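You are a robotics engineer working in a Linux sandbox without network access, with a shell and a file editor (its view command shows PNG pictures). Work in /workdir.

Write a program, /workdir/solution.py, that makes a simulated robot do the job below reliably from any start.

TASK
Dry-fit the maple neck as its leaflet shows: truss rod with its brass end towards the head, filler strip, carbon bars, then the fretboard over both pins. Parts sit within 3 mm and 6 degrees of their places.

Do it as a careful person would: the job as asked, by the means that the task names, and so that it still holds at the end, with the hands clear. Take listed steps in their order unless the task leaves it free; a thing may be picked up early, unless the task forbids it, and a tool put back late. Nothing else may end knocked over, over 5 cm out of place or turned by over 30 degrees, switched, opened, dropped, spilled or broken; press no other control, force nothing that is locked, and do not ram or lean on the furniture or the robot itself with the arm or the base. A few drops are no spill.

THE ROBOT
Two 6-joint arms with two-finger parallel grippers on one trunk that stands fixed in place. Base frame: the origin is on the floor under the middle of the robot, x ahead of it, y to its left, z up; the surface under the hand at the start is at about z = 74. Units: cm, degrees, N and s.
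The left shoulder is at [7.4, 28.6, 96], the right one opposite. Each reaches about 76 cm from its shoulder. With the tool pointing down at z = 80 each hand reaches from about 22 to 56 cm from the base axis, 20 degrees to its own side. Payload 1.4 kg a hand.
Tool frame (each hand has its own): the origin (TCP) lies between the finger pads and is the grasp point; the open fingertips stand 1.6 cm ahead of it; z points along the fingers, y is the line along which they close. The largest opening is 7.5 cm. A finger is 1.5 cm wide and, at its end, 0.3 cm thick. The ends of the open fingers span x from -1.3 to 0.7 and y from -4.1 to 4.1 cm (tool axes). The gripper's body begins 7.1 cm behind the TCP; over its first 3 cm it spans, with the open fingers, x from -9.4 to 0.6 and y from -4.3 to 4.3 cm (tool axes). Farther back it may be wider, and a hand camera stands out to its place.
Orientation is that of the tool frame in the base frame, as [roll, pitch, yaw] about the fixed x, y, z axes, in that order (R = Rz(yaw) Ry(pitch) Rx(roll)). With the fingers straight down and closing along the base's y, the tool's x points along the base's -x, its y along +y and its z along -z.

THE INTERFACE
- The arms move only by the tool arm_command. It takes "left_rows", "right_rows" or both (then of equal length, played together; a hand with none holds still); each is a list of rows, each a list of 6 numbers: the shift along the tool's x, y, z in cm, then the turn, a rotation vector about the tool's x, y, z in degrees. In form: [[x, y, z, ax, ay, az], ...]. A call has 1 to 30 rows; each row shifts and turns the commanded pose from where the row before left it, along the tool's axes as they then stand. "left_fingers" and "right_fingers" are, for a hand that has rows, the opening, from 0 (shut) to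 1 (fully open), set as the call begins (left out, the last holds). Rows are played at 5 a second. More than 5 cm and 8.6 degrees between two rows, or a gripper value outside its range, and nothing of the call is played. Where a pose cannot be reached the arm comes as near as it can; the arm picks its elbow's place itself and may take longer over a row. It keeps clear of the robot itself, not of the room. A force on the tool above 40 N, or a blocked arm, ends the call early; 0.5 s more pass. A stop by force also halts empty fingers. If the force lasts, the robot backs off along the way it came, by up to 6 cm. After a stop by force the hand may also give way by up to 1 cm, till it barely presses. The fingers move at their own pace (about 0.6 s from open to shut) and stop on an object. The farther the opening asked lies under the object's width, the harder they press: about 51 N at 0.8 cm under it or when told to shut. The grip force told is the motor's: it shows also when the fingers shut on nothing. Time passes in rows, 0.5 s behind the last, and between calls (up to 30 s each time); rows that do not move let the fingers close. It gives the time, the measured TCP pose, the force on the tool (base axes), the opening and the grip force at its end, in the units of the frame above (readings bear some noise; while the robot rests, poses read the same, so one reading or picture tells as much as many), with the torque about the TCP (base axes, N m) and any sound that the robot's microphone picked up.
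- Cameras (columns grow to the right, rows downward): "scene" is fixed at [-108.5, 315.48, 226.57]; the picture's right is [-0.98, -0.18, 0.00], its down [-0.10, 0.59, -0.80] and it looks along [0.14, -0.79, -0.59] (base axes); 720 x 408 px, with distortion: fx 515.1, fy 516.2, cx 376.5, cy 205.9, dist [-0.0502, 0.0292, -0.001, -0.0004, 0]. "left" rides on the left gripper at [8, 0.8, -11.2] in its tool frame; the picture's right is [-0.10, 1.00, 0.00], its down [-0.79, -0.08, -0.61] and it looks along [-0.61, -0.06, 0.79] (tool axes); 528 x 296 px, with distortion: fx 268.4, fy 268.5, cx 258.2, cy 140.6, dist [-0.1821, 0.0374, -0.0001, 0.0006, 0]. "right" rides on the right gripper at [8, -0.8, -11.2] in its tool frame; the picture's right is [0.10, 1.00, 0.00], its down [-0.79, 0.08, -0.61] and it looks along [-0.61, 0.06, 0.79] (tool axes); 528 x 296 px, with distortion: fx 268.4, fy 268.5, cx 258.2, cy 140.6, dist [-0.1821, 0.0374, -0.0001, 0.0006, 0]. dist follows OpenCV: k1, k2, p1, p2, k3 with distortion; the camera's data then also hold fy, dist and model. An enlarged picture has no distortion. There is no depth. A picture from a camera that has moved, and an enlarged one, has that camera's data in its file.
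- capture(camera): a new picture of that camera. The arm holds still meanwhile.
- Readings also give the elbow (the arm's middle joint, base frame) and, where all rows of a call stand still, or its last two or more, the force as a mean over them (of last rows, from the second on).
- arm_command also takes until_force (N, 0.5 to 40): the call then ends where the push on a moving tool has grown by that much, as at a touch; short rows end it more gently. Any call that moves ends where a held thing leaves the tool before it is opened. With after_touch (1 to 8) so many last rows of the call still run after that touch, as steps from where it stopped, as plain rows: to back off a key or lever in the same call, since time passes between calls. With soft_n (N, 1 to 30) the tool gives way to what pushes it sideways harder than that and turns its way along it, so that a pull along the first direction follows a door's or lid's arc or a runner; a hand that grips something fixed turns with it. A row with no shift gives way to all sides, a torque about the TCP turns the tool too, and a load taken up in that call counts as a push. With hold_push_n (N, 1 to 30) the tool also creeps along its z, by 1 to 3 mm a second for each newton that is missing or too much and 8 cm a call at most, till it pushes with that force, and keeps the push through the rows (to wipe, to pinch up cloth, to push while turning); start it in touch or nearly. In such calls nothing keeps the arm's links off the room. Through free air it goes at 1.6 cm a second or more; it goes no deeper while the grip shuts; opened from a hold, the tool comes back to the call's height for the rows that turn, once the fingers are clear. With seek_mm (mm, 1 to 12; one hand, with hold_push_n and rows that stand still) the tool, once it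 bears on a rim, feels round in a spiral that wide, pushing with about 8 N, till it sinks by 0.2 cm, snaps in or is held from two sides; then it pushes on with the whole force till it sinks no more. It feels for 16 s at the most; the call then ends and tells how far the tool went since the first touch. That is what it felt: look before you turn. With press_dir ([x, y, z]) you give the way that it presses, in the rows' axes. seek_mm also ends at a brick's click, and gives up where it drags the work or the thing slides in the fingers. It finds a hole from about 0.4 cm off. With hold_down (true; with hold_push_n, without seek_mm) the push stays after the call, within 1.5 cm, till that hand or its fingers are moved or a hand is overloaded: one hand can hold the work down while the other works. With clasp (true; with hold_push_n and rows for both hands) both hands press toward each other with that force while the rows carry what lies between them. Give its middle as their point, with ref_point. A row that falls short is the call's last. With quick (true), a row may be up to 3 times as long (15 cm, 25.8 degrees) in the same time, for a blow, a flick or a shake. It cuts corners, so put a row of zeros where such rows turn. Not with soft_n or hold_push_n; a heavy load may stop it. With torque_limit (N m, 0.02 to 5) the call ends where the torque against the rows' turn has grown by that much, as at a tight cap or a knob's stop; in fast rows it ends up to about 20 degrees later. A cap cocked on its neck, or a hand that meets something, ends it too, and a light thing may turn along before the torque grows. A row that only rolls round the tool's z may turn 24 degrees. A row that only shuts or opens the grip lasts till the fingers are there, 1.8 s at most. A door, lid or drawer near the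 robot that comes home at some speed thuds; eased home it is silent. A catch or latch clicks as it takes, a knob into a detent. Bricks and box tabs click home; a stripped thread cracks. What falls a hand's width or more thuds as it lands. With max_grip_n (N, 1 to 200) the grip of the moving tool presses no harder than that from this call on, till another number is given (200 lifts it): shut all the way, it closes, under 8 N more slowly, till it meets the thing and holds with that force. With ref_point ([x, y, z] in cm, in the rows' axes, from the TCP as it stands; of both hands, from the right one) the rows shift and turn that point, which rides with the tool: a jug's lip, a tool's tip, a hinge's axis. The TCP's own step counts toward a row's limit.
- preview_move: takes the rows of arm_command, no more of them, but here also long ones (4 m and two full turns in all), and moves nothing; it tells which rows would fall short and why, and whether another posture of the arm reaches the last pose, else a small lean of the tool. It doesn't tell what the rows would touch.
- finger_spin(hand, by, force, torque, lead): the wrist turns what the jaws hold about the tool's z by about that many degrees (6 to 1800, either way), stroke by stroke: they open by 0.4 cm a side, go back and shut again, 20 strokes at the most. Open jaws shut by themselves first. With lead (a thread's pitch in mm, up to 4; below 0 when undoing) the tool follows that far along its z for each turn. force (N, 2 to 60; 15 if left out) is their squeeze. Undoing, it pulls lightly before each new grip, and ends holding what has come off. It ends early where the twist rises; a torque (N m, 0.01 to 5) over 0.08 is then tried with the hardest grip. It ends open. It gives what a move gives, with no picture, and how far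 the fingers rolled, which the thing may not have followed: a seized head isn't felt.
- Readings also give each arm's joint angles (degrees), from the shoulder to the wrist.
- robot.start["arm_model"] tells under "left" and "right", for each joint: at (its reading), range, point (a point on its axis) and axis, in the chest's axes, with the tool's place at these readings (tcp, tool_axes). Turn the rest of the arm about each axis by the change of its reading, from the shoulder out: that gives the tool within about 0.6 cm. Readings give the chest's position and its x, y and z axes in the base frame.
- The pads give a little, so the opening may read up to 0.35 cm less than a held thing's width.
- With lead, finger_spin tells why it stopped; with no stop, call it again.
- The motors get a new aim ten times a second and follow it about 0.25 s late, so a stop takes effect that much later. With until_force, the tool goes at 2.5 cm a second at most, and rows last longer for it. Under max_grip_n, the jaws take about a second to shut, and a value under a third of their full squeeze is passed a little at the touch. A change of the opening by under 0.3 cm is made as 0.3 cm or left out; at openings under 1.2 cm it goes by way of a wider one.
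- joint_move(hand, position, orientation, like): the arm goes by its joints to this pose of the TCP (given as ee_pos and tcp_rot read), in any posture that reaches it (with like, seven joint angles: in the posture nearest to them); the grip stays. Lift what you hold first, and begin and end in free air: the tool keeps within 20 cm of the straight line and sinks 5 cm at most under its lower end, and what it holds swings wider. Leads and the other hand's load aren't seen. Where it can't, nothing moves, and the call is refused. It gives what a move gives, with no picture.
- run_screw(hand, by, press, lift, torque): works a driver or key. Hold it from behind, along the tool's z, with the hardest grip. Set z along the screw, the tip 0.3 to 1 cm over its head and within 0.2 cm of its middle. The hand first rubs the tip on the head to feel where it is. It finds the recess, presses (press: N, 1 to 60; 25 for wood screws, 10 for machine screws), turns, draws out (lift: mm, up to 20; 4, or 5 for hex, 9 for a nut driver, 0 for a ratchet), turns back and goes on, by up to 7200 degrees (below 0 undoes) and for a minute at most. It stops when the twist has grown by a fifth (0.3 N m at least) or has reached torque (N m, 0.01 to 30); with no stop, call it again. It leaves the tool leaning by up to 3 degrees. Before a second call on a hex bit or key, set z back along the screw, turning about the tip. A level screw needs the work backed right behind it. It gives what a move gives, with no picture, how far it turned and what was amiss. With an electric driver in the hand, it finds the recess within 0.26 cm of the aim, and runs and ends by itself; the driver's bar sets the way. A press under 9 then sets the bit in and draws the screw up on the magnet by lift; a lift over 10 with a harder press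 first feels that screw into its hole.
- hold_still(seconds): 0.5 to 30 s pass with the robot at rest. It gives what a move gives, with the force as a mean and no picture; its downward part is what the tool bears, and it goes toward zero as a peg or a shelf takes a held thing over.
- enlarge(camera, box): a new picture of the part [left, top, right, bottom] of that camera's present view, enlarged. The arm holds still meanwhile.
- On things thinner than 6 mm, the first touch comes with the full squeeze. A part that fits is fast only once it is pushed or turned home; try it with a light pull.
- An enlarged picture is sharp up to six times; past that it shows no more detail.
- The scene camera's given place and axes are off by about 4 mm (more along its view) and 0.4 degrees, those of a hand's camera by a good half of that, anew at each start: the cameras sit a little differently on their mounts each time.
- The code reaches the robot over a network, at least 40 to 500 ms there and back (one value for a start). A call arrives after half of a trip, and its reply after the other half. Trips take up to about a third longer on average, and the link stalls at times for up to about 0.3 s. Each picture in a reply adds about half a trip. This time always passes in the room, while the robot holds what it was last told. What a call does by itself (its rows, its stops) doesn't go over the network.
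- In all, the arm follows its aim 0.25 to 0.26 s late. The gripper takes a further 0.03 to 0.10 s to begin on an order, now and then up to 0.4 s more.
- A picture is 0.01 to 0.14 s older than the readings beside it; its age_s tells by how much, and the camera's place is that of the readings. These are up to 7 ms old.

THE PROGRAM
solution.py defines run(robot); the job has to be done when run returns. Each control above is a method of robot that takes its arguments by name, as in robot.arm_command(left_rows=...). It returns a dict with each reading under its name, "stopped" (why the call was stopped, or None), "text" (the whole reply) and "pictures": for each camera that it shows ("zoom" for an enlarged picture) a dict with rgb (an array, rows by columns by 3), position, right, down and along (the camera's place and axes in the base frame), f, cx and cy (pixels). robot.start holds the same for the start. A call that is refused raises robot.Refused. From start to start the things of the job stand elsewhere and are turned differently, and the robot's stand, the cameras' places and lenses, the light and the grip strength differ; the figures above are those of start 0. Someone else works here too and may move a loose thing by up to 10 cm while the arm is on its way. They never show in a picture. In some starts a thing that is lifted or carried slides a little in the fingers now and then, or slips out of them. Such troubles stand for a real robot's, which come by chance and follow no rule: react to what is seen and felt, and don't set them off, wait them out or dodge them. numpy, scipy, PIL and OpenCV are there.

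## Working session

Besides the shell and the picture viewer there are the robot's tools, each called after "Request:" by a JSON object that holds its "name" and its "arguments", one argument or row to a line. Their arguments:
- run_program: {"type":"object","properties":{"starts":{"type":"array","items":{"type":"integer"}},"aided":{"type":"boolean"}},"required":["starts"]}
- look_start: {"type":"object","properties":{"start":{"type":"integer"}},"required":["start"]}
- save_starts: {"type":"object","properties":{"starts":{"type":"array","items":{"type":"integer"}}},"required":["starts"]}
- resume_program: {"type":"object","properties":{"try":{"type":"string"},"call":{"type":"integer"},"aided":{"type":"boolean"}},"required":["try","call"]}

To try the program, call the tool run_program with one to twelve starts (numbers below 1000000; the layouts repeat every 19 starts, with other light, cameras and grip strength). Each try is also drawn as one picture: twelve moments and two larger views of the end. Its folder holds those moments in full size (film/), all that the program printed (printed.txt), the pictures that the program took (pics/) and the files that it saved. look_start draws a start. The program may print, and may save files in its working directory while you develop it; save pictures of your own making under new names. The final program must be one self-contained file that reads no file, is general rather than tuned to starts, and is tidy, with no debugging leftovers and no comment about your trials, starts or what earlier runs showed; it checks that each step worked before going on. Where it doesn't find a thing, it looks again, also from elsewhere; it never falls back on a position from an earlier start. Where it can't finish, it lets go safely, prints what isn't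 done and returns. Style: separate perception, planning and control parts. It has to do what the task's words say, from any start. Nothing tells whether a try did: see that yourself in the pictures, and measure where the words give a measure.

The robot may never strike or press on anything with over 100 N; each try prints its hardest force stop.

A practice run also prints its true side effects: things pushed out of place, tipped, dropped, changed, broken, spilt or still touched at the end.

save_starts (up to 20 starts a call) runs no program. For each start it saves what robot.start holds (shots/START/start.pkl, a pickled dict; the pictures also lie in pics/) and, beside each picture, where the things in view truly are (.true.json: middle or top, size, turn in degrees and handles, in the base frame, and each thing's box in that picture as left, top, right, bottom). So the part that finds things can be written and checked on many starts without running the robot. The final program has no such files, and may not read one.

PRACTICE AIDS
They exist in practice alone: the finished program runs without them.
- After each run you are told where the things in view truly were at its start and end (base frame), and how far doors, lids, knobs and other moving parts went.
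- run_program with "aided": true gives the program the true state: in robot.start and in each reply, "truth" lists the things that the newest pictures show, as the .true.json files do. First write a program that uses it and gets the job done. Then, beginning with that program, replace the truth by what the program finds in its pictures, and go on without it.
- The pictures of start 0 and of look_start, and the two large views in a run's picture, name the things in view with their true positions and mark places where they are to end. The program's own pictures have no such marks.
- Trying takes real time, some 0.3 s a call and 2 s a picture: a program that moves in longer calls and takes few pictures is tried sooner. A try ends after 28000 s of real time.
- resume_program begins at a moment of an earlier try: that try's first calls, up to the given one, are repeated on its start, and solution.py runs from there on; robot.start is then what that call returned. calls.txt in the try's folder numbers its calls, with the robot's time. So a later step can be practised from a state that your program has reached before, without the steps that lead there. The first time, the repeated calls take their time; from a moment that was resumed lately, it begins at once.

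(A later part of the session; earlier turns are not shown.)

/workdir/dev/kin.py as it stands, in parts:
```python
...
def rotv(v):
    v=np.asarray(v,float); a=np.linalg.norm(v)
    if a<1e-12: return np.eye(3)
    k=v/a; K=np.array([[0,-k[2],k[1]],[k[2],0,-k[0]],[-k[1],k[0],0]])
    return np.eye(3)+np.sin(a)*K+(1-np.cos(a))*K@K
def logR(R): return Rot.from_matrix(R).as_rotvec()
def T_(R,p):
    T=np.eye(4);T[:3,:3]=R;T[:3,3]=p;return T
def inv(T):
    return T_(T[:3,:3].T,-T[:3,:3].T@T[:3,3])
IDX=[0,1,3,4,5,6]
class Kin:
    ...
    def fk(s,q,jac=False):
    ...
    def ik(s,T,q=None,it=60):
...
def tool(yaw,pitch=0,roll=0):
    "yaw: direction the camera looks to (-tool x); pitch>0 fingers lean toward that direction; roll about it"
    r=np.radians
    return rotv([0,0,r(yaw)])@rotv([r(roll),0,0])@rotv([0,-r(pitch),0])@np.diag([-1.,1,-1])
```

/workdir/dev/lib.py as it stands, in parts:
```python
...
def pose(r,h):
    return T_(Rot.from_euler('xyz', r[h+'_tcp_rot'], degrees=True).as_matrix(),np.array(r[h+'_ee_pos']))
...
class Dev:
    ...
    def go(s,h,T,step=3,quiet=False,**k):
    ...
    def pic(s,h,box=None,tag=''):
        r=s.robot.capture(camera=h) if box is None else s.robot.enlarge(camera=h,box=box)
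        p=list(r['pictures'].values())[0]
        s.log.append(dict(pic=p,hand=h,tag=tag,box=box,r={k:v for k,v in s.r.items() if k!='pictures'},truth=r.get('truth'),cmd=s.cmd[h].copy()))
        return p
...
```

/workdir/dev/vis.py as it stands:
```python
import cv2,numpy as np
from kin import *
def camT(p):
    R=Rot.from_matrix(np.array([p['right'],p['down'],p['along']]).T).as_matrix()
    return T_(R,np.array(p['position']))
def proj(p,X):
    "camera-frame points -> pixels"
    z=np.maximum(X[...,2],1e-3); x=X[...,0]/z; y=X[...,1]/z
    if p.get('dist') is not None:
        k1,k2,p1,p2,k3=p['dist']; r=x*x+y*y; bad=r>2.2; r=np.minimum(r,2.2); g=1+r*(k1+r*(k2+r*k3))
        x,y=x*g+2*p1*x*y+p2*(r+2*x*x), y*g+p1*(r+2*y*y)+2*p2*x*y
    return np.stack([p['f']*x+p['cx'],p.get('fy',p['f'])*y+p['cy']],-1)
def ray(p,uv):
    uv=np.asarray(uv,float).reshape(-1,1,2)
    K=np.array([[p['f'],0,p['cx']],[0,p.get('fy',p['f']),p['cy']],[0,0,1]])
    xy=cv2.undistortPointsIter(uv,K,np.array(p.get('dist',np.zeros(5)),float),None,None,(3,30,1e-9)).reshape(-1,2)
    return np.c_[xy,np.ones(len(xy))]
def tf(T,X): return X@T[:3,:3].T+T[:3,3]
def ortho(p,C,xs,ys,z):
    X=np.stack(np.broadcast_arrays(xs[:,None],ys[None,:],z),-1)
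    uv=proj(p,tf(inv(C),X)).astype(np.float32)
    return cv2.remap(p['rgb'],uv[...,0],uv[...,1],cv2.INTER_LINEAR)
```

View /workdir/v/a.png

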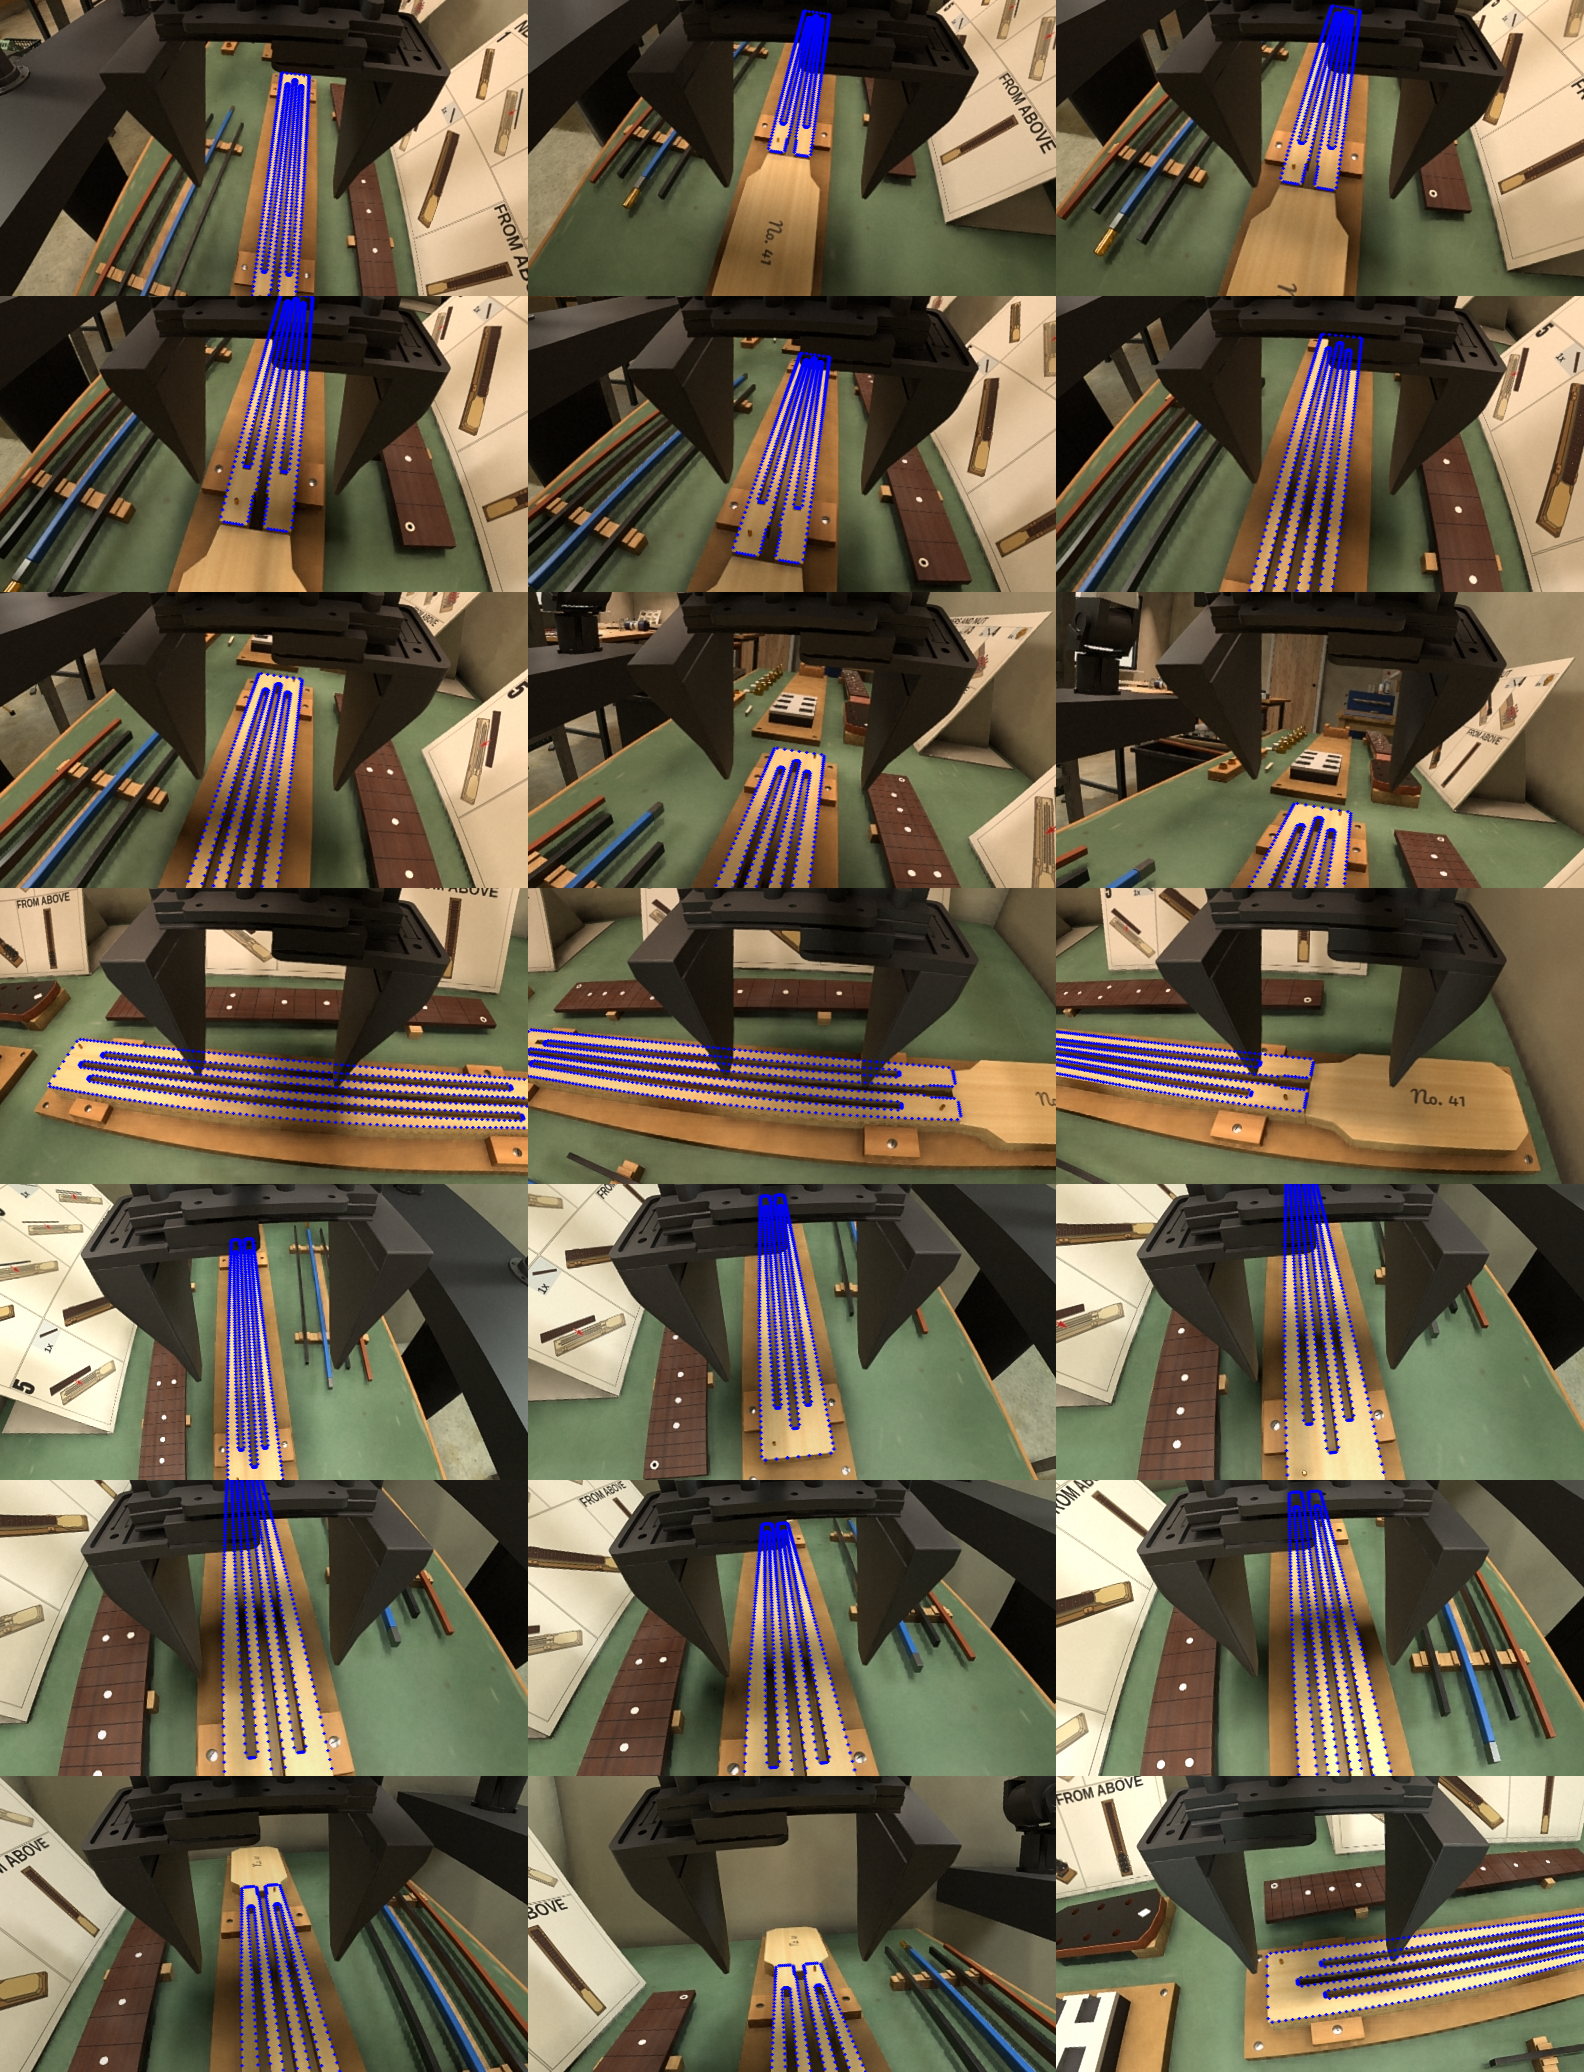

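```bash
cd /workdir; time python3 dev/ba0.py
```

```text
{'w0': 2.362, 'w1': 3.02, 'cw': 0.364, 'pw': 0.524, 'so': 1.389, 'sw': 0.311, 'c0': -2.491, 'c1': 43.588, 's0': 4.419, 's1': 41.576} [ 0.36  0.19 -0.09  0.  ] 0.111
{'w0': 2.357, 'w1': 3.008, 'cw': 0.362, 'pw': 0.549, 'so': 1.384, 'sw': 0.31, 'c0': -5.044, 'c1': 43.596, 's0': 4.399, 's1': 41.593} [ 0.35  0.19 -0.08  0.  ] 0.088
{'w0': 2.354, 'w1': 3.003, 'cw': 0.362, 'pw': 0.58, 'so': 1.382, 'sw': 0.31, 'c0': -7.589, 'c1': 43.6, 's0': 4.393, 's1': 41.6} [ 0.35  0.19 -0.07  0.  ] 0.085
{'w0': 2.355, 'w1': 3.003, 'cw': 0.361, 'pw': 0.571, 'so': 1.382, 'sw': 0.31, 'c0': -9.049, 'c1': 43.6, 's0': 4.393, 's1': 41.6} [ 0.35  0.18 -0.07  0.  ] 0.084
{'w0': 2.355, 'w1': 3.003, 'cw': 0.362, 'pw': 0.419, 'so': 1.382, 'sw': 0.31, 'c0': -10.824, 'c1': 43.6, 's0': 4.394, 's1': 41.6} [ 0.35  0.19 -0.08  0.  ] 0.084
{'w0': 2.355, 'w1': 3.003, 'cw': 0.361, 'pw': 0.392, 'so': 1.382, 'sw': 0.31, 'c0': -11.708, 'c1': 43.599, 's0': 4.395, 's1': 41.598} [ 0.35  0.19 -0.08  0.  ] 0.084
[2.0e-03 2.0e-03 0.0e+00 9.0e-03 1.0e-03 0.0e+00 5.1e-01 3.0e-03 4.0e-03
 4.0e-03 6.0e-03 1.2e-02 1.3e-02 2.0e+01]
0 [ 41.86 -20.08  97.09] [ 0.35 -0.01  0.01] [ 3.1  -3.11  1.76] tool [ 3.06 -3.13 -1.79]
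2 [ 45.07 -33.75  88.47] [ 0.45 -0.31  0.27] [ 1.56 -3.92  2.15] tool [ 3.91 -1.59 -2.15]
4 [ 45.16 -27.09  84.54] [ 0.35 -0.33  0.23] [ 2.14 -3.83  1.91] tool [ 3.83 -2.13 -1.92]
6 [ 44.36 -22.27  82.23] [ 0.31 -0.2   0.07] [ 2.61 -3.42  1.88] tool [ 3.44 -2.57 -1.92]
8 [ 44.93 -21.95  83.67] [ 0.39 -0.26  0.29] [ 2.07 -4.23  2.1 ] tool [ 3.56 -2.07 -3.1 ]
10 [ 44.99 -11.97  83.4 ] [ 0.27  0.12 -0.07] [ 3.32 -2.19  1.9 ] tool [ 2.18 -3.32 -1.91]
12 [45.04 -2.17 83.51] [0.23 0.13 0.03] [ 3.21 -2.66  1.97] tool [ 2.31 -3.23 -2.34]
14 [44.99  5.61 84.52] [ 0.16 -0.07  0.24] [ 3.07 -3.18  2.03] tool [ 2.07 -3.08 -3.15]
16 [44.95  9.65 84.95] [-0.06 -0.17  0.43] [ 2.92 -3.91  2.12] tool [ 1.71 -2.89 -4.13]
18 [41.88  0.39 84.49] [-0.35  0.05 -0.2 ] [ 2.98 -3.12  2.08] tool [-2.96 -3.12 -2.1 ]
20 [ 41.83 -11.85  83.65] [-0.08 -0.17 -0.09] [ 2.6  -3.63  1.92] tool [-2.6  -3.62 -1.96]
22 [ 41.86 -24.85  83.74] [ 0.1  -0.56 -0.08] [ 1.93 -4.36  2.06] tool [-1.92 -4.35 -2.08]
36 [42.05 18.14 97.22] [ 0.38 -0.45 -0.05] [ 1.94  0.8  -0.35] tool [0.78 1.94 0.37]
38 [43.91 19.85 88.49] [ 0.24 -0.56 -0.07] [ 1.7   1.22 -0.71] tool [1.22 1.7  0.71]
40 [44.03 16.27 83.3 ] [ 0.39 -0.23 -0.06] [ 1.98  1.09 -0.49] tool [1.1  1.98 0.49]
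42 [43.77 13.31 81.29] [ 0.43 -0.18 -0.11] [ 1.96  1.01 -0.5 ] tool [1.02 1.96 0.48]
44 [43.75 14.   82.42] [ 0.21 -0.31 -0.31] [ 2.12  0.92 -0.56] tool [1.   2.14 0.28]
46 [44.16  3.89 83.39] [ 0.68 -0.48 -0.27] [ 2.17  0.73 -0.49] tool [0.76 2.16 0.49]
48 [44.16 -5.48 83.68] [ 0.61  0.18 -0.71] [ 2.67  0.42 -0.11] tool [ 0.45  2.67 -0.01]
50 [ 44.22 -11.6   85.09] [ 0.64  0.2  -1.18] [2.7  0.23 0.41] tool [-0.1   2.7  -0.47]
52 [42.16 18.05 84.91] [ 0.18 -0.61 -0.15] [ 2.18  0.54 -0.85] tool [-2.17  0.55  0.85]
real	0m7.835s
user	0m10.422s
sys	0m0.184s
```

```bash
cd /workdir; cat > dev/err0.py <<'E'
from fit0 import *
from lib import pose
L=pickle.load(open('runs/004_start0/log.pkl','rb')); g,C=pickle.load(open('dev/ba0.pkl','rb')); ks=[k for k in C]
st=pickle.load(open('shots/0/start.pkl','rb')); K={h:Kin(st,h) for h in('left','right')}
MASS=[0,1.47,0.98,0.46,0.4,0.8]
def grav(k,q):
    T,J,P=k.fk(q,True); A=J[3:].T
    com=[P[0],(P[1]+P[2])/2,(P[2]+P[3])/2,(P[3]+P[4])/2,P[5],(P[5]*2+T[:3,3])/3]
    return np.array([sum(A[j]@np.cross((com[i]-P[j])/100,[0,0,-9.81*MASS[i]]) for i in range(j,6)) for j in range(6)])
D=[]
for k in ks:
    h=L[k]['hand'];P=pose(L[k]['r'],h); q=np.radians(L[k]['r'][h+'_joint angles'])[IDX]
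    M=inv(P)@camT(L[k]['pic']); D.append([k,h,q,M,grav(K[h],q)])
    q,e=K[h].ik(P,q); D[-1][2]=q
    print(k,M[:3,3].round(2),np.degrees(logR(M[:3,:3])).round(2),D[-1][4].round(2))
def ex(x): return T_(rotv(np.radians(x[3:])),x[:3])
def f(x,sag=1):
    N=T_(rotv([0,0,np.radians(-90+x[3])]),np.array([44.2,-23.8,77.0])+x[:3]); R=[]
    for k,h,q,M,tau in D:
        y=x[4:22] if h=='left' else x[22:40]
        Ct=K[h].fk(q+np.radians(y[:6]+sag*y[12:18]*tau))@M@ex(y[6:12])
        E=N@C[k]@inv(Ct); piv=K[h].fk(q)[:3,3]
        w=np.array([1,.1 if k in(10,46) else 1,1])
        R.append(np.r_[(tf(E,piv)-piv)*w,np.degrees(logR(E[:3,:3]))])
    return np.array(R)
sig=np.r_[[5,5,5,5],([3]*6+[.2]*3+[.25]*3+[.3]*6)*2]
for sag in(0,1):
    s=least_squares(lambda x:np.r_[(f(x,sag)/[.05,.05,.05,.15,.15,.15]).ravel(),x/sig],np.zeros(40),loss='soft_l1')
    np.set_printoptions(suppress=True,linewidth=150,precision=2)
    print(s.x[:4]);print(s.x[4:22]);print(s.x[22:]);print(np.c_[ks,f(s.x,sag)])
E
python3 dev/err0.py
```

```text
0 [  8.    -0.8  -11.26] [-30.57 -27.67  81.21] [ 0.    9.12  5.37  0.06 -0.1   0.  ]
2 [  8.02  -0.82 -11.25] [-30.61 -27.69  81.13] [ 0.    9.39  5.24  0.11 -0.11  0.  ]
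4 [  8.03  -0.8  -11.25] [-30.57 -27.74  81.15] [ 0.    9.71  5.01  0.09 -0.11  0.  ]
6 [  8.02  -0.8  -11.27] [-30.63 -27.68  81.16] [ 0.   10.04  4.83  0.03 -0.11 -0.  ]
8 [  7.99  -0.81 -11.29] [-30.55 -27.63  81.18] [ 0.    9.82  5.04  0.14  0.08 -0.  ]
10 [  8.02  -0.83 -11.27] [-30.62 -27.74  81.07] [ 0.   11.3   5.14  0.05 -0.09  0.  ]
12 [  7.98  -0.8  -11.29] [-30.63 -27.72  81.16] [ 0.   12.41  5.47  0.22  0.    0.  ]
14 [  7.94  -0.82 -11.31] [-30.54 -27.65  81.09] [ 0.   12.98  5.81  0.51  0.15  0.  ]
16 [  7.93  -0.78 -11.27] [-30.55 -27.68  81.13] [ 0.   12.93  6.01  0.79  0.27 -0.  ]
18 [  7.91  -0.84 -11.23] [-30.48 -27.69  81.13] [ 0.   12.94  5.34  0.02  0.07 -0.  ]
20 [  7.93  -0.84 -11.24] [-30.43 -27.74  81.09] [ 0.   11.13  5.05 -0.04  0.05  0.  ]
22 [  7.96  -0.83 -11.23] [-30.46 -27.77  81.15] [ 0.   10.05  4.87 -0.06  0.02  0.  ]
36 [  7.96   0.83 -11.19] [-28.37 -31.46  91.75] [ 0.    9.38  5.37  0.07 -0.1   0.  ]
38 [  7.99   0.81 -11.21] [-28.42 -31.43  91.71] [ 0.    9.82  5.24  0.07 -0.11  0.  ]
40 [  7.94   0.79 -11.2 ] [-28.46 -31.42  91.75] [ 0.   10.5   5.    0.04 -0.1   0.  ]
42 [  7.99   0.81 -11.21] [-28.45 -31.41  91.8 ] [ 0.   10.94  4.92  0.02 -0.1  -0.  ]
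44 [  7.98   0.8  -11.19] [-28.46 -31.46  91.78] [ 0.   10.25  5.05  0.19  0.07 -0.  ]
46 [  7.96   0.81 -11.2 ] [-28.5  -31.44  91.76] [ 0.   12.44  5.3   0.04 -0.08  0.  ]
48 [  7.97   0.83 -11.22] [-28.41 -31.44  91.81] [ 0.   13.07  5.73  0.43  0.1   0.  ]
50 [  8.     0.82 -11.19] [-28.32 -31.45  91.72] [ 0.   13.1   6.07  0.83  0.25 -0.  ]
52 [  7.91   0.84 -11.19] [-28.4  -31.35  91.79] [ 0.   10.46  5.03 -0.03  0.03  0.  ]
[ 1.    2.37 -0.07  2.27]
[-1.79  1.09  0.94  0.03  1.62 -0.03 -0.1   0.25 -0.73 -0.33  0.09  0.11 -0.    0.    0.    0.    0.    0.  ]
[ 2.23  0.38  0.8  -5.03 -1.05 -2.   -0.09  0.22 -0.58 -0.46 -0.03 -0.    0.    0.    0.    0.    0.    0.  ]
[[ 0.   -0.15  0.   -0.02  0.31  0.14 -0.22]
 [ 2.   -0.08  0.3   0.12  0.08 -0.09  0.15]
 [ 4.   -0.05  0.04  0.11  0.05 -0.23 -0.09]
 [ 6.    0.01  0.    0.03  0.05 -0.05 -0.09]
 [ 8.   -0.03  0.21  0.11 -0.15 -0.2   0.13]
 [10.    0.1   0.   -0.03  0.07  0.68 -0.08]
 [12.    0.15 -0.05 -0.04 -0.33  0.12 -0.11]
 [14.    0.15 -0.14 -0.06 -0.57 -0.07 -0.08]
 [16.    0.05  0.03 -0.05 -0.69 -0.33  0.1 ]
 [18.   -0.12 -0.06 -0.11 -0.13 -0.15  0.1 ]
 [20.    0.    0.03  0.01  0.08 -0.05 -0.03]
 [22.    0.02  0.06  0.03  0.42 -0.17  0.12]
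 [36.   -0.4  -0.05  0.04 -0.03 -0.31  0.19]
 [38.   -0.26 -0.24  0.04 -0.2  -0.02 -0.15]
 [40.   -0.    0.01  0.04 -0.02  0.03  0.07]
 [42.    0.05  0.01  0.   -0.12  0.1   0.08]
 [44.   -0.1  -0.27 -0.02  0.18 -0.21 -0.16]
 [46.    0.16 -0.03 -0.02 -0.05  0.23  0.06]
 [48.    0.09  0.12 -0.06  0.46  0.09  0.04]
 [50.    0.11  0.   -0.09  0.6  -0.18  0.12]
 [52.   -0.03 -0.04  0.02 -0.05 -0.62 -0.28]]
[0.5  2.45 0.33 2.32]
[-1.61 -2.85  2.52  0.27  1.82  0.17 -0.07  0.05 -0.36 -0.36 -0.07 -0.03  0.    0.17  0.02  0.03  1.83  0.  ]
[ 2.6  -3.17  2.5  -4.71 -0.96 -1.7  -0.12  0.05 -0.35 -0.36  0.12  0.14  0.    0.17 -0.1  -0.1   1.64  0.  ]
[[ 0.    0.02  0.08 -0.07  0.15  0.37 -0.23]
 [ 2.   -0.07  0.13  0.07  0.07  0.16  0.14]
 [ 4.   -0.05 -0.06  0.07 -0.01 -0.08 -0.1 ]
 [ 6.    0.01 -0.04 -0.01 -0.01  0.   -0.1 ]
 [ 8.   -0.03  0.14  0.04  0.08 -0.05  0.09]
 [10.    0.1   0.01 -0.05  0.07  0.54 -0.1 ]
 [12.    0.12 -0.   -0.01 -0.12 -0.09 -0.14]
 [14.    0.1  -0.11  0.01 -0.17 -0.21 -0.08]
 [16.   -0.02  0.01  0.01 -0.21 -0.37  0.16]
 [18.   -0.18  0.02 -0.03 -0.08 -0.28  0.09]
 [20.   -0.01  0.08  0.   -0.02 -0.   -0.04]
 [22.    0.01 -0.02  0.    0.28 -0.01  0.1 ]
 [36.   -0.13 -0.1   0.04  0.14 -0.08  0.21]
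 [38.   -0.1  -0.2   0.02 -0.08  0.15 -0.13]
 [40.    0.06  0.03  0.    0.08  0.09  0.09]
 [42.    0.08  0.01 -0.04 -0.04  0.1   0.1 ]
 [44.   -0.04 -0.23 -0.07 -0.01 -0.04 -0.1 ]
 [46.    0.13 -0.03 -0.01 -0.11  0.02  0.08]
 [48.    0.01  0.11  0.    0.07 -0.06  0.06]
 [50.    0.02  0.04 -0.    0.04 -0.23  0.02]
 [52.   -0.04 -0.06  0.01 -0.01 -0.25 -0.25]]
```

```bash
cd /workdir; cat > solution.py <<'E'
import sys; sys.path.insert(0,'/workdir/dev')
from lib import *
np.set_printoptions(suppress=True,linewidth=170,precision=2)
def run(robot):
    d=Dev(robot); t0=time.time()
    d.go('left',T_(tool(-90,10),[44,22,88])); d.go('right',T_(tool(90,15),[48,-14,88]))
    H=('left','right')
    q0={h:d.K[h].ik(d.cmd[h],np.radians(d.r[h+'_joint angles'])[IDX])[0] for h in H}
    rec=[]
    def play(seq,tag):
        a={}
        for h in H:
            rows=[]
            for dq in seq:
                T=d.K[h].fk(q0[h]+np.radians(dq)); A=d.cmd[h]
                rows.append([float(x) for x in np.r_[A[:3,:3].T@(T[:3,3]-A[:3,3]),np.degrees(logR(A[:3,:3].T@T[:3,:3]))]]); d.cmd[h]=T
            a[h+'_rows']=rows
        d.r=robot.arm_command(**a)
        e=[np.array(d.r[h+'_joint angles'])[IDX]-np.degrees(q0[h]) for h in H]
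        rec.append((tag,np.array(seq),{k:v for k,v in d.r.items() if k!='pictures'}))
        print(tag,np.round(seq[-1][0],2),e[0],e[1],d.r['stopped'] or '')
    one=np.ones(6)
    for v in list(np.arange(0,2.5,.15))+list(np.arange(2.4,-1.5,-.15)): play([one*v],'stair')
    rng=np.random.default_rng(0)
    for k in range(5):
        v=rng.uniform(-1,1); play([one*(v+a) for a in (-2,0,2,0,-1.6,0,1.4,-1.2,1.1,-1.0,.9,-.8,.7,-.6,.5,-.4,.3,0)],'dith')
    for k in range(5):
        v=rng.uniform(-1,1); play([one*(v+a) for a in (-1,-1.5,-1.5,0,1.3,1.3,-1.1,-1.1,.95,.95,-.8,-.8,.7,.7,-.6,-.6,.5,.5,-.4,-.4,0)],'dith2')
    for k in range(6):
        v=rng.uniform(-1,1); play([one*(v+a) for a in (-1.5,-3,-3,-2,-1,0)],'appr')
    play([one*(a) for a in (-2,0,2,0,-1.6,0,1.4,-1.2,1.1,-1.0,.9,-.8,.7,-.6,.5,-.4,.3,0)],'dith')
    for a in (.6,.8,1.0,1.2,1.4,1.6,1.8,2.0,-.4,-.6,-.8,-1,-1.2,-1.4,-1.6,-1.8,-2): play([one*a,one*0],f'pulse{a}')
    pickle.dump((q0,rec),open('rec.pkl','wb')); print(time.time()-t0)
    t0=time.time(); d.pic('left'); print(time.time()-t0); d.pic('left',[200,50,300,106]); print(time.time()-t0)
E
```

```text
(no output)
```

Request:
{"name": "run_program", "arguments": {
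  "starts": [0]
}}

```text
start 0: the program crashed; ended at 43 s after 46 calls; force stops 0; side effects: none; picture: runs/005_start0/film.png
truly, at the start (base frame, cm): truss rod middle [30.7, -10.5, 75.7], turned -96.0 degrees; mahogany filler strip middle [24.7, -9.8, 75.5], turned -96.0 degrees; carbon bar middle [27.7, -10.3, 75.7], turned -96.0 degrees; carbon bar middle [33.6, -11.7, 75.7], turned -96.0 degrees; slotted fretboard middle [56.1, 0.8, 75.5], turned -87.0 degrees; strip rest middle [29.2, -10.0, 74.7], turned -96.0 degrees; tuner bushing middle [26.5, 35.5, 75.6], turned -5.0 degrees; fretboard rest middle [56.1, 0.8, 74.6], turned -87.0 degrees; tuner bushing middle [26.5, 38.7, 75.6], turned -22.0 degrees; tuner bushing middle [26.5, 41.9, 75.6], turned -39.0 degrees; bushing block middle [26.5, 43.5, 74.8], turned -90.0 degrees; slotted bone nut middle [31.8, 43.5, 74.5], turned -86.0 degrees
truly, at the end (base frame, cm): truss rod middle [30.7, -10.5, 75.7], turned -96.0 degrees; mahogany filler strip middle [24.7, -9.8, 75.5], turned -96.0 degrees; carbon bar middle [27.7, -10.3, 75.7], turned -96.0 degrees; carbon bar middle [33.6, -11.7, 75.7], turned -96.0 degrees; slotted fretboard middle [56.1, 0.8, 75.5], turned -87.0 degrees; fretboard rest middle [56.1, 0.8, 74.6], turned -87.0 degrees; strip rest middle [29.2, -10.0, 74.7], turned -96.0 degrees; neck leaflet middle [72.6, -6.2, 87.3], turned -90.0 degrees; tuner bushing middle [26.5, 35.5, 75.6], turned -5.0 degrees; tuner bushing middle [26.5, 38.7, 75.6], turned -22.0 degrees; slotted bone nut middle [31.8, 43.5, 74.5], turned -86.0 degrees; tuner bushing middle [26.5, 41.9, 75.6], turned -39.0 degrees; bushing block middle [26.5, 43.5, 74.8], turned -90.0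 degrees; tuner bushing middle [26.5, 45.1, 75.6], turned -56.0 degrees; gold tuner middle [28.6, 58.5, 76.0], turned -90.0 degrees; neck rest middle [54.0, 62.6, 75.0], turned -90.0 degrees
1.5 [1.73 1.76 1.86 2.01 1.8  1.82] [1.71 1.76 1.66 1.81 1.8  1.94] 
stair 1.35 [1.63 1.76 1.66 1.71 1.8  1.72] [1.71 1.76 1.56 1.81 1.8  1.64] 
stair 1.2 [1.43 1.76 1.46 1.61 1.8  1.72] [1.51 1.66 1.56 1.41 1.6  1.54] 
stair 1.05 [1.23 1.76 1.36 1.31 1.5  1.52] [1.31 1.66 1.16 1.41 1.4  1.54] 
stair 0.9 [1.13 1.76 0.96 1.41 1.5  1.52] [1.31 1.66 0.96 1.21 1.3  1.14] 
stair 0.75 [0.93 1.66 0.96 1.01 1.3  1.02] [1.11 1.66 0.86 1.21 1.1  1.14] 
stair 0.6 [0.83 1.46 0.76 0.61 1.1  0.92] [1.01 1.46 0.86 0.81 1.   1.14] 
stair 0.45 [0.73 1.46 0.46 0.81 1.2  0.92] [0.81 1.36 0.86 0.71 1.   1.14] 
stair 0.3 [0.63 1.16 0.46 0.51 1.   0.92] [0.71 1.36 0.86 0.61 0.9  0.74] 
stair 0.15 [0.53 1.06 0.46 0.41 0.8  0.42] [0.61 0.86 0.56 0.21 0.9  0.64] 
stair 0.0 [0.33 1.06 0.26 0.51 0.6  0.42] [0.51 0.86 0.36 0.21 0.8  0.64] 
stair -0.15 [0.13 0.76 0.06 0.11 0.6  0.32] [ 0.31  0.76  0.36 -0.09  0.5   0.24] 
stair -0.3 [-0.17  0.66  0.06  0.11  0.4   0.22] [ 0.11  0.56 -0.14 -0.19  0.3   0.24] 
stair -0.45 [-0.27  0.66 -0.34  0.11  0.2  -0.18] [-0.09  0.56 -0.24 -0.19  0.1   0.24] 
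stair -0.6 [-0.47  0.66 -0.54  0.11 -0.   -0.18] [-0.19  0.36 -0.24 -0.29 -0.   -0.16] 
stair -0.75 [-0.47  0.36 -0.54 -0.19 -0.   -0.48] [-0.39  0.26 -0.34 -0.29 -0.1  -0.16] 
stair -0.9 [-0.77  0.26 -0.94 -0.19 -0.2  -0.48] [-0.69 -0.14 -0.64 -0.79 -0.5  -0.66] 
stair -1.05 [-0.87  0.06 -0.94 -0.39 -0.4  -0.78] [-0.79 -0.14 -0.64 -0.79 -0.7  -0.56] 
stair -1.2 [-0.97 -0.24 -1.04 -0.79 -0.5  -0.68] [-0.89 -0.24 -0.74 -0.79 -0.8  -0.96] 
stair -1.35 [-1.07 -0.24 -1.14 -0.79 -0.8  -0.78] [-1.19 -0.34 -0.94 -0.89 -1.   -0.96] 
Traceback (most recent call last):
  File "solution.py", line 26, in run
    v=rng.uniform(-1,1); play([one*(v+a) for a in (-2,0,2,0,-1.6,0,1.4,-1.2,1.1,-1.0,.9,-.8,.7,-.6,.5,-.4,.3,0)],'dith')
                         ~~~~^^^^^^^^^^^^^^^^^^^^^^^^^^^^^^^^^^^^^^^^^^^^^^^^^^^^^^^^^^^^^^^^^^^^^^^^^^^^^^^^^^^^^^^^^^^
  File "solution.py", line 18, in play
    d.r=robot.arm_command(**a)
        ~~~~~~~~~~~~~~~~~^^^^^
Refused: row 8 steps farther than a row can; nothing moved
```

```bash
cd /workdir; cat runs/005_start0/printed.txt | cut -c1-150
```

```text
go left [44. 22. 88.] err [-0.44  0.04  0.35] [0.7  0.1  0.18] q [ 14.4  27.4  91.5  58.9  81.  -75.3] F [-7.0, 1.1, -1.1] gap 7.5 0.2 None 3.2 
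go right [ 48. -14.  88.] err [-0.01 -0.37  0.31] [-0.4  -0.19 -0.75] q [ 20.5  40.2  71.1  63.1  76.5 -68.1] F [-9.9, -2.8, -1.5] gap 7.5 0.0 None 6.
stair 0.0 [ 0.33 -0.94  0.66  0.51  0.7   0.52] [-0.29 -0.44  0.06  0.11  0.4   0.34] 
stair 0.15 [ 0.33 -0.64  0.56  0.51  0.6   0.52] [ 0.01 -0.44  0.16  0.11  0.5   0.34] 
stair 0.3 [ 0.43 -0.44  0.56  0.41  0.7   0.62] [ 0.01 -0.44  0.16  0.11  0.5   0.34] 
stair 0.45 [ 0.43 -0.44  0.56  0.41  0.6   0.62] [ 0.11 -0.24  0.36  0.21  0.5   0.34] 
stair 0.6 [ 0.63 -0.14  0.66  0.51  0.7   0.62] [0.41 0.06 0.36 0.41 0.6  0.34] 
stair 0.75 [ 0.63 -0.14  0.66  0.51  0.7   0.62] [0.41 0.06 0.56 0.41 0.6  0.44] 
stair 0.9 [0.73 0.46 0.66 0.81 0.7  0.62] [0.61 0.06 0.76 0.41 0.5  0.44] 
stair 1.05 [0.83 0.56 0.66 1.01 0.8  0.62] [0.91 0.46 0.96 1.01 0.7  0.54] 
stair 1.2 [0.93 0.56 1.06 0.91 0.8  0.72] [0.91 0.46 1.36 0.91 0.6  0.84] 
stair 1.35 [0.93 0.66 1.06 1.11 0.8  1.02] [1.21 0.56 1.46 0.91 1.   0.84] 
stair 1.5 [1.13 1.16 1.06 1.51 0.9  1.22] [1.21 0.66 1.56 1.21 1.   1.04] 
stair 1.65 [1.43 1.16 1.26 1.61 1.3  1.32] [1.31 0.96 1.56 1.41 1.3  1.04] 
stair 1.8 [1.43 1.16 1.36 1.51 1.2  1.32] [1.41 1.06 2.06 1.51 1.2  1.34] 
stair 1.95 [1.63 1.46 1.46 1.71 1.5  1.52] [1.61 1.26 2.06 1.71 1.6  1.34] 
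stair 2.1 [1.93 1.46 1.66 1.71 1.8  1.72] [1.91 1.36 2.26 1.81 1.9  1.44] 
stair 2.25 [1.93 1.56 1.86 1.81 1.8  1.72] [1.81 1.36 2.36 1.91 1.8  1.74] 
stair 2.4 [2.03 1.86 1.96 2.21 2.   1.82] [2.01 1.56 2.26 2.11 2.   1.64] 
stair 2.4 [2.03 1.86 1.96 2.21 2.   1.82] [2.01 1.56 2.26 2.11 2.   1.74] 
stair 2.25 [2.03 1.86 2.06 2.11 1.9  2.02] [1.91 1.66 2.36 2.11 1.9  1.94] 
stair 2.1 [1.83 1.76 2.06 2.01 1.8  1.92] [1.91 1.66 2.36 2.01 1.9  1.94] 
stair 1.95 [1.93 1.86 2.16 2.11 1.9  1.92] [1.71 1.66 1.76 2.21 1.9  1.94] 
stair 1.8 [1.83 1.86 2.06 2.01 1.9  1.82] [1.71 1.76 1.76 2.21 1.9  1.94] 
stair 1.65 [1.83 1.76 2.06 2.01 1.9  1.92] [1.71 1.76 1.66 2.11 1.8  1.94] 
stair 1.5 [1.73 1.76 1.86 2.01 1.8  1.82] [1.71 1.76 1.66 1.81 1.8  1.94] 
stair 1.35 [1.63 1.76 1.66 1.71 1.8  1.72] [1.71 1.76 1.56 1.81 1.8  1.64] 
stair 1.2 [1.43 1.76 1.46 1.61 1.8  1.72] [1.51 1.66 1.56 1.41 1.6  1.54] 
stair 1.05 [1.23 1.76 1.36 1.31 1.5  1.52] [1.31 1.66 1.16 1.41 1.4  1.54] 
stair 0.9 [1.13 1.76 0.96 1.41 1.5  1.52] [1.31 1.66 0.96 1.21 1.3  1.14] 
stair 0.75 [0.93 1.66 0.96 1.01 1.3  1.02] [1.11 1.66 0.86 1.21 1.1  1.14] 
stair 0.6 [0.83 1.46 0.76 0.61 1.1  0.92] [1.01 1.46 0.86 0.81 1.   1.14] 
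stair 0.45 [0.73 1.46 0.46 0.81 1.2  0.92] [0.81 1.36 0.86 0.71 1.   1.14] 
stair 0.3 [0.63 1.16 0.46 0.51 1.   0.92] [0.71 1.36 0.86 0.61 0.9  0.74] 
stair 0.15 [0.53 1.06 0.46 0.41 0.8  0.42] [0.61 0.86 0.56 0.21 0.9  0.64] 
stair 0.0 [0.33 1.06 0.26 0.51 0.6  0.42] [0.51 0.86 0.36 0.21 0.8  0.64] 
stair -0.15 [0.13 0.76 0.06 0.11 0.6  0.32] [ 0.31  0.76  0.36 -0.09  0.5   0.24] 
stair -0.3 [-0.17  0.66  0.06  0.11  0.4   0.22] [ 0.11  0.56 -0.14 -0.19  0.3   0.24] 
stair -0.45 [-0.27  0.66 -0.34  0.11  0.2  -0.18] [-0.09  0.56 -0.24 -0.19  0.1   0.24] 
stair -0.6 [-0.47  0.66 -0.54  0.11 -0.   -0.18] [-0.19  0.36 -0.24 -0.29 -0.   -0.16] 
stair -0.75 [-0.47  0.36 -0.54 -0.19 -0.   -0.48] [-0.39  0.26 -0.34 -0.29 -0.1  -0.16] 
stair -0.9 [-0.77  0.26 -0.94 -0.19 -0.2  -0.48] [-0.69 -0.14 -0.64 -0.79 -0.5  -0.66] 
stair -1.05 [-0.87  0.06 -0.94 -0.39 -0.4  -0.78] [-0.79 -0.14 -0.64 -0.79 -0.7  -0.56] 
stair -1.2 [-0.97 -0.24 -1.04 -0.79 -0.5  -0.68] [-0.89 -0.24 -0.74 -0.79 -0.8  -0.96] 
stair -1.35 [-1.07 -0.24 -1.14 -0.79 -0.8  -0.78] [-1.19 -0.34 -0.94 -0.89 -1.   -0.96] 
Traceback (most recent call last):
  File "solution.py", line 26, in run
    v=rng.uniform(-1,1); play([one*(v+a) for a in (-2,0,2,0,-1.6,0,1.4,-1.2,1.1,-1.0,.9,-.8,.7,-.6,.5,-.4,.3,0)],'dith')
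                         ~~~~^^^^^^^^^^^^^^^^^^^^^^^^^^^^^^^^^^^^^^^^^^^^^^^^^^^^^^^^^^^^^^^^^^^^^^^^^^^^^^^^^^^^^^^^^^^
  File "solution.py", line 18, in play
    d.r=robot.arm_command(**a)
        ~~~~~~~~~~~~~~~~~^^^^^
Refused: row 8 steps farther than a row can; nothing moved
```

```bash
cd /workdir; python3 - <<'E'
s=open('solution.py').read()
s=s.replace("    for v in list(np.arange(0,2.5,.15))+list(np.arange(2.4,-1.5,-.15)): play([one*v],'stair')\n","")
s=s.replace("np.radians(dq))","np.radians(dq)*SG)").replace("e=[np.array(d.r[h+'_joint angles'])[IDX]-np.degrees(q0[h]) for h in H]","e=[(np.array(d.r[h+'_joint angles'])[IDX]-np.degrees(q0[h]))*SG-seq[-1] for h in H]").replace("def run","SG=np.array([1,1,-1,-1,1,1])\ndef run")
open('solution.py','w').write(s)
E
```

```text
(no output)
```

Request:
{"name": "run_program", "arguments": {
  "starts": [0],
  "aided": true
}}

```text
start 0: the program ran to its end; ended at 85 s after 38 calls; force stops 0; side effects: none; picture: runs/006_start0/film.png
truly, at the start (base frame, cm): truss rod middle [30.7, -10.5, 75.7], turned -96.0 degrees; mahogany filler strip middle [24.7, -9.8, 75.5], turned -96.0 degrees; carbon bar middle [27.7, -10.3, 75.7], turned -96.0 degrees; carbon bar middle [33.6, -11.7, 75.7], turned -96.0 degrees; slotted fretboard middle [56.1, 0.8, 75.5], turned -87.0 degrees; strip rest middle [29.2, -10.0, 74.7], turned -96.0 degrees; tuner bushing middle [26.5, 35.5, 75.6], turned -5.0 degrees; fretboard rest middle [56.1, 0.8, 74.6], turned -87.0 degrees; tuner bushing middle [26.5, 38.7, 75.6], turned -22.0 degrees; tuner bushing middle [26.5, 41.9, 75.6], turned -39.0 degrees; bushing block middle [26.5, 43.5, 74.8], turned -90.0 degrees; slotted bone nut middle [31.8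, 43.5, 74.5], turned -86.0 degrees
truly, at the end (base frame, cm): truss rod middle [30.7, -10.5, 75.7], turned -96.0 degrees; mahogany filler strip middle [24.7, -9.8, 75.5], turned -96.0 degrees; carbon bar middle [27.7, -10.3, 75.7], turned -96.0 degrees; carbon bar middle [33.6, -11.7, 75.7], turned -96.0 degrees; slotted fretboard middle [56.1, 0.8, 75.5], turned -87.0 degrees; fretboard rest middle [56.1, 0.8, 74.6], turned -87.0 degrees; strip rest middle [29.2, -10.0, 74.7], turned -96.0 degrees; neck leaflet middle [72.6, -6.2, 87.3], turned -90.0 degrees; bushing block middle [26.5, 43.5, 74.8], turned -90.0 degrees; gold tuner middle [28.6, 58.5, 76.0], turned -90.0 degrees; neck rest middle [54.0, 62.6, 75.0], turned -90.0 degrees; tuner leaflet middle [72.9, 56.5, 87.3], turned -90.0 degrees
0.01  0.01] [ 0.1  -0.15 -0.08 -0.02 -0.01  0.03] 
dith2 0.46 [-0.33  0.1  -0.22 -0.17 -0.26 -0.44] [ 0.06  0.   -0.72  0.33 -0.16  0.09] 
dith2 0.09 [-0.26 -0.03 -0.15  0.1  -0.09 -0.27] [ 0.03  0.17 -0.05  0.2  -0.19  0.16] 
dith2 0.87 [-0.24  0.29 -0.13 -0.48 -0.27 -0.45] [ 0.04 -0.01 -0.43  0.32 -0.07  0.17] 
appr 0.63 [-0.71 -0.57 -0.19 -0.75 -0.93 -0.81] [-0.22 -0.77 -0.69 -0.64 -0.63 -0.39] 
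appr -0.99 [-0.28 -0.55 -0.37 -0.72 -0.51 -0.69] [-0.29 -0.85 -0.37 -0.51 -0.61 -0.46] 
appr 0.71 [-0.39 -0.75 -0.28 -0.83 -0.52 -0.8 ] [-0.2  -0.85 -0.88 -0.42 -0.62 -0.47] 
appr -0.93 [-0.34 -0.51 -0.13 -0.78 -0.57 -0.55] [-0.15 -0.91 -0.73 -0.28 -0.57 -0.22] 
appr 0.46 [-0.43 -0.7  -0.22 -1.07 -0.96 -0.64] [-0.44 -0.7  -0.72 -0.47 -0.76 -0.71] 
appr -0.65 [-0.32 -1.19 -1.21 -0.17 -0.65 -0.63] [-0.14 -0.99 -0.61 -0.56 -0.75 -0.41] 
dith 0.0 [-0.17  0.06 -0.06 -0.11 -0.   -0.28] [ 0.01  0.06 -0.66  0.59 -0.    0.04] 
pulse0.6 0.0 [-0.07  0.06  0.04 -0.01 -0.   -0.18] [ 0.11  0.06 -0.46  0.49  0.2   0.14] 
pulse0.8 0.0 [-0.07  0.06  0.44 -0.11  0.2   0.02] [ 0.11 -0.04 -0.46  0.69  0.2   0.24] 
pulse1.0 0.0 [ 0.03 -0.04  0.44 -0.01  0.4   0.12] [ 0.21 -0.04 -0.46  0.69  0.4   0.44] 
pulse1.2 0.0 [-0.07  0.16  0.04  0.09  0.2   0.02] [ 0.31  0.06 -0.36  0.29  0.3   0.24] 
pulse1.4 0.0 [0.23 0.16 0.04 0.19 0.4  0.32] [ 0.31  0.06 -0.86  0.99  0.5   0.44] 
pulse1.6 0.0 [0.33 0.56 0.44 0.19 0.4  0.42] [ 0.41  0.16 -0.56  0.89  0.4   0.34] 
pulse1.8 0.0 [0.23 0.66 0.54 0.09 0.3  0.12] [ 0.41  0.46 -0.16  0.49  0.3   0.34] 
pulse2.0 0.0 [ 0.13  0.66  0.84 -0.21  0.3   0.22] [ 0.41  0.36 -1.06  0.89  0.5   0.44] 
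pulse-0.4 0.0 [-0.07  0.66  0.34 -0.21  0.4   0.12] [ 0.11  0.26 -0.96  0.79  0.1   0.34] 
pulse-0.6 0.0 [-0.27  0.56  0.04 -0.21  0.1  -0.08] [-0.09  0.26 -0.86  0.19  0.1   0.14] 
pulse-0.8 0.0 [-0.27  0.56  0.04 -0.31  0.1  -0.28] [-0.09  0.26 -0.86  0.09 -0.    0.14] 
pulse-1 0.0 [-0.37  0.26 -0.16 -0.31 -0.   -0.28] [-0.09  0.06 -0.76  0.09 -0.2   0.04] 
pulse-1.2 0.0 [-0.37  0.26 -0.16 -0.41 -0.2  -0.38] [-0.09 -0.04 -0.96  0.09 -0.4  -0.16] 
pulse-1.4 0.0 [-0.27  0.16  0.14 -0.61 -0.2  -0.48] [-0.09 -0.24 -0.96  0.09 -0.5  -0.26] 
pulse-1.6 0.0 [-0.37  0.06 -0.36 -0.51 -0.5  -0.08] [-0.19 -0.34 -1.16  0.19 -0.2  -0.36] 
pulse-1.8 0.0 [-0.37 -0.14 -0.16 -0.61 -0.4  -0.48] [-0.29 -0.34 -1.16 -0.01 -0.5  -0.16] 
pulse-2 0.0 [-0.37 -0.24 -0.46 -0.51 -0.3  -0.48] [-0.19 -0.34 -0.46  0.09 -0.4  -0.26] 
122.42080760002136
2.1515252590179443
3.0786638259887695
```

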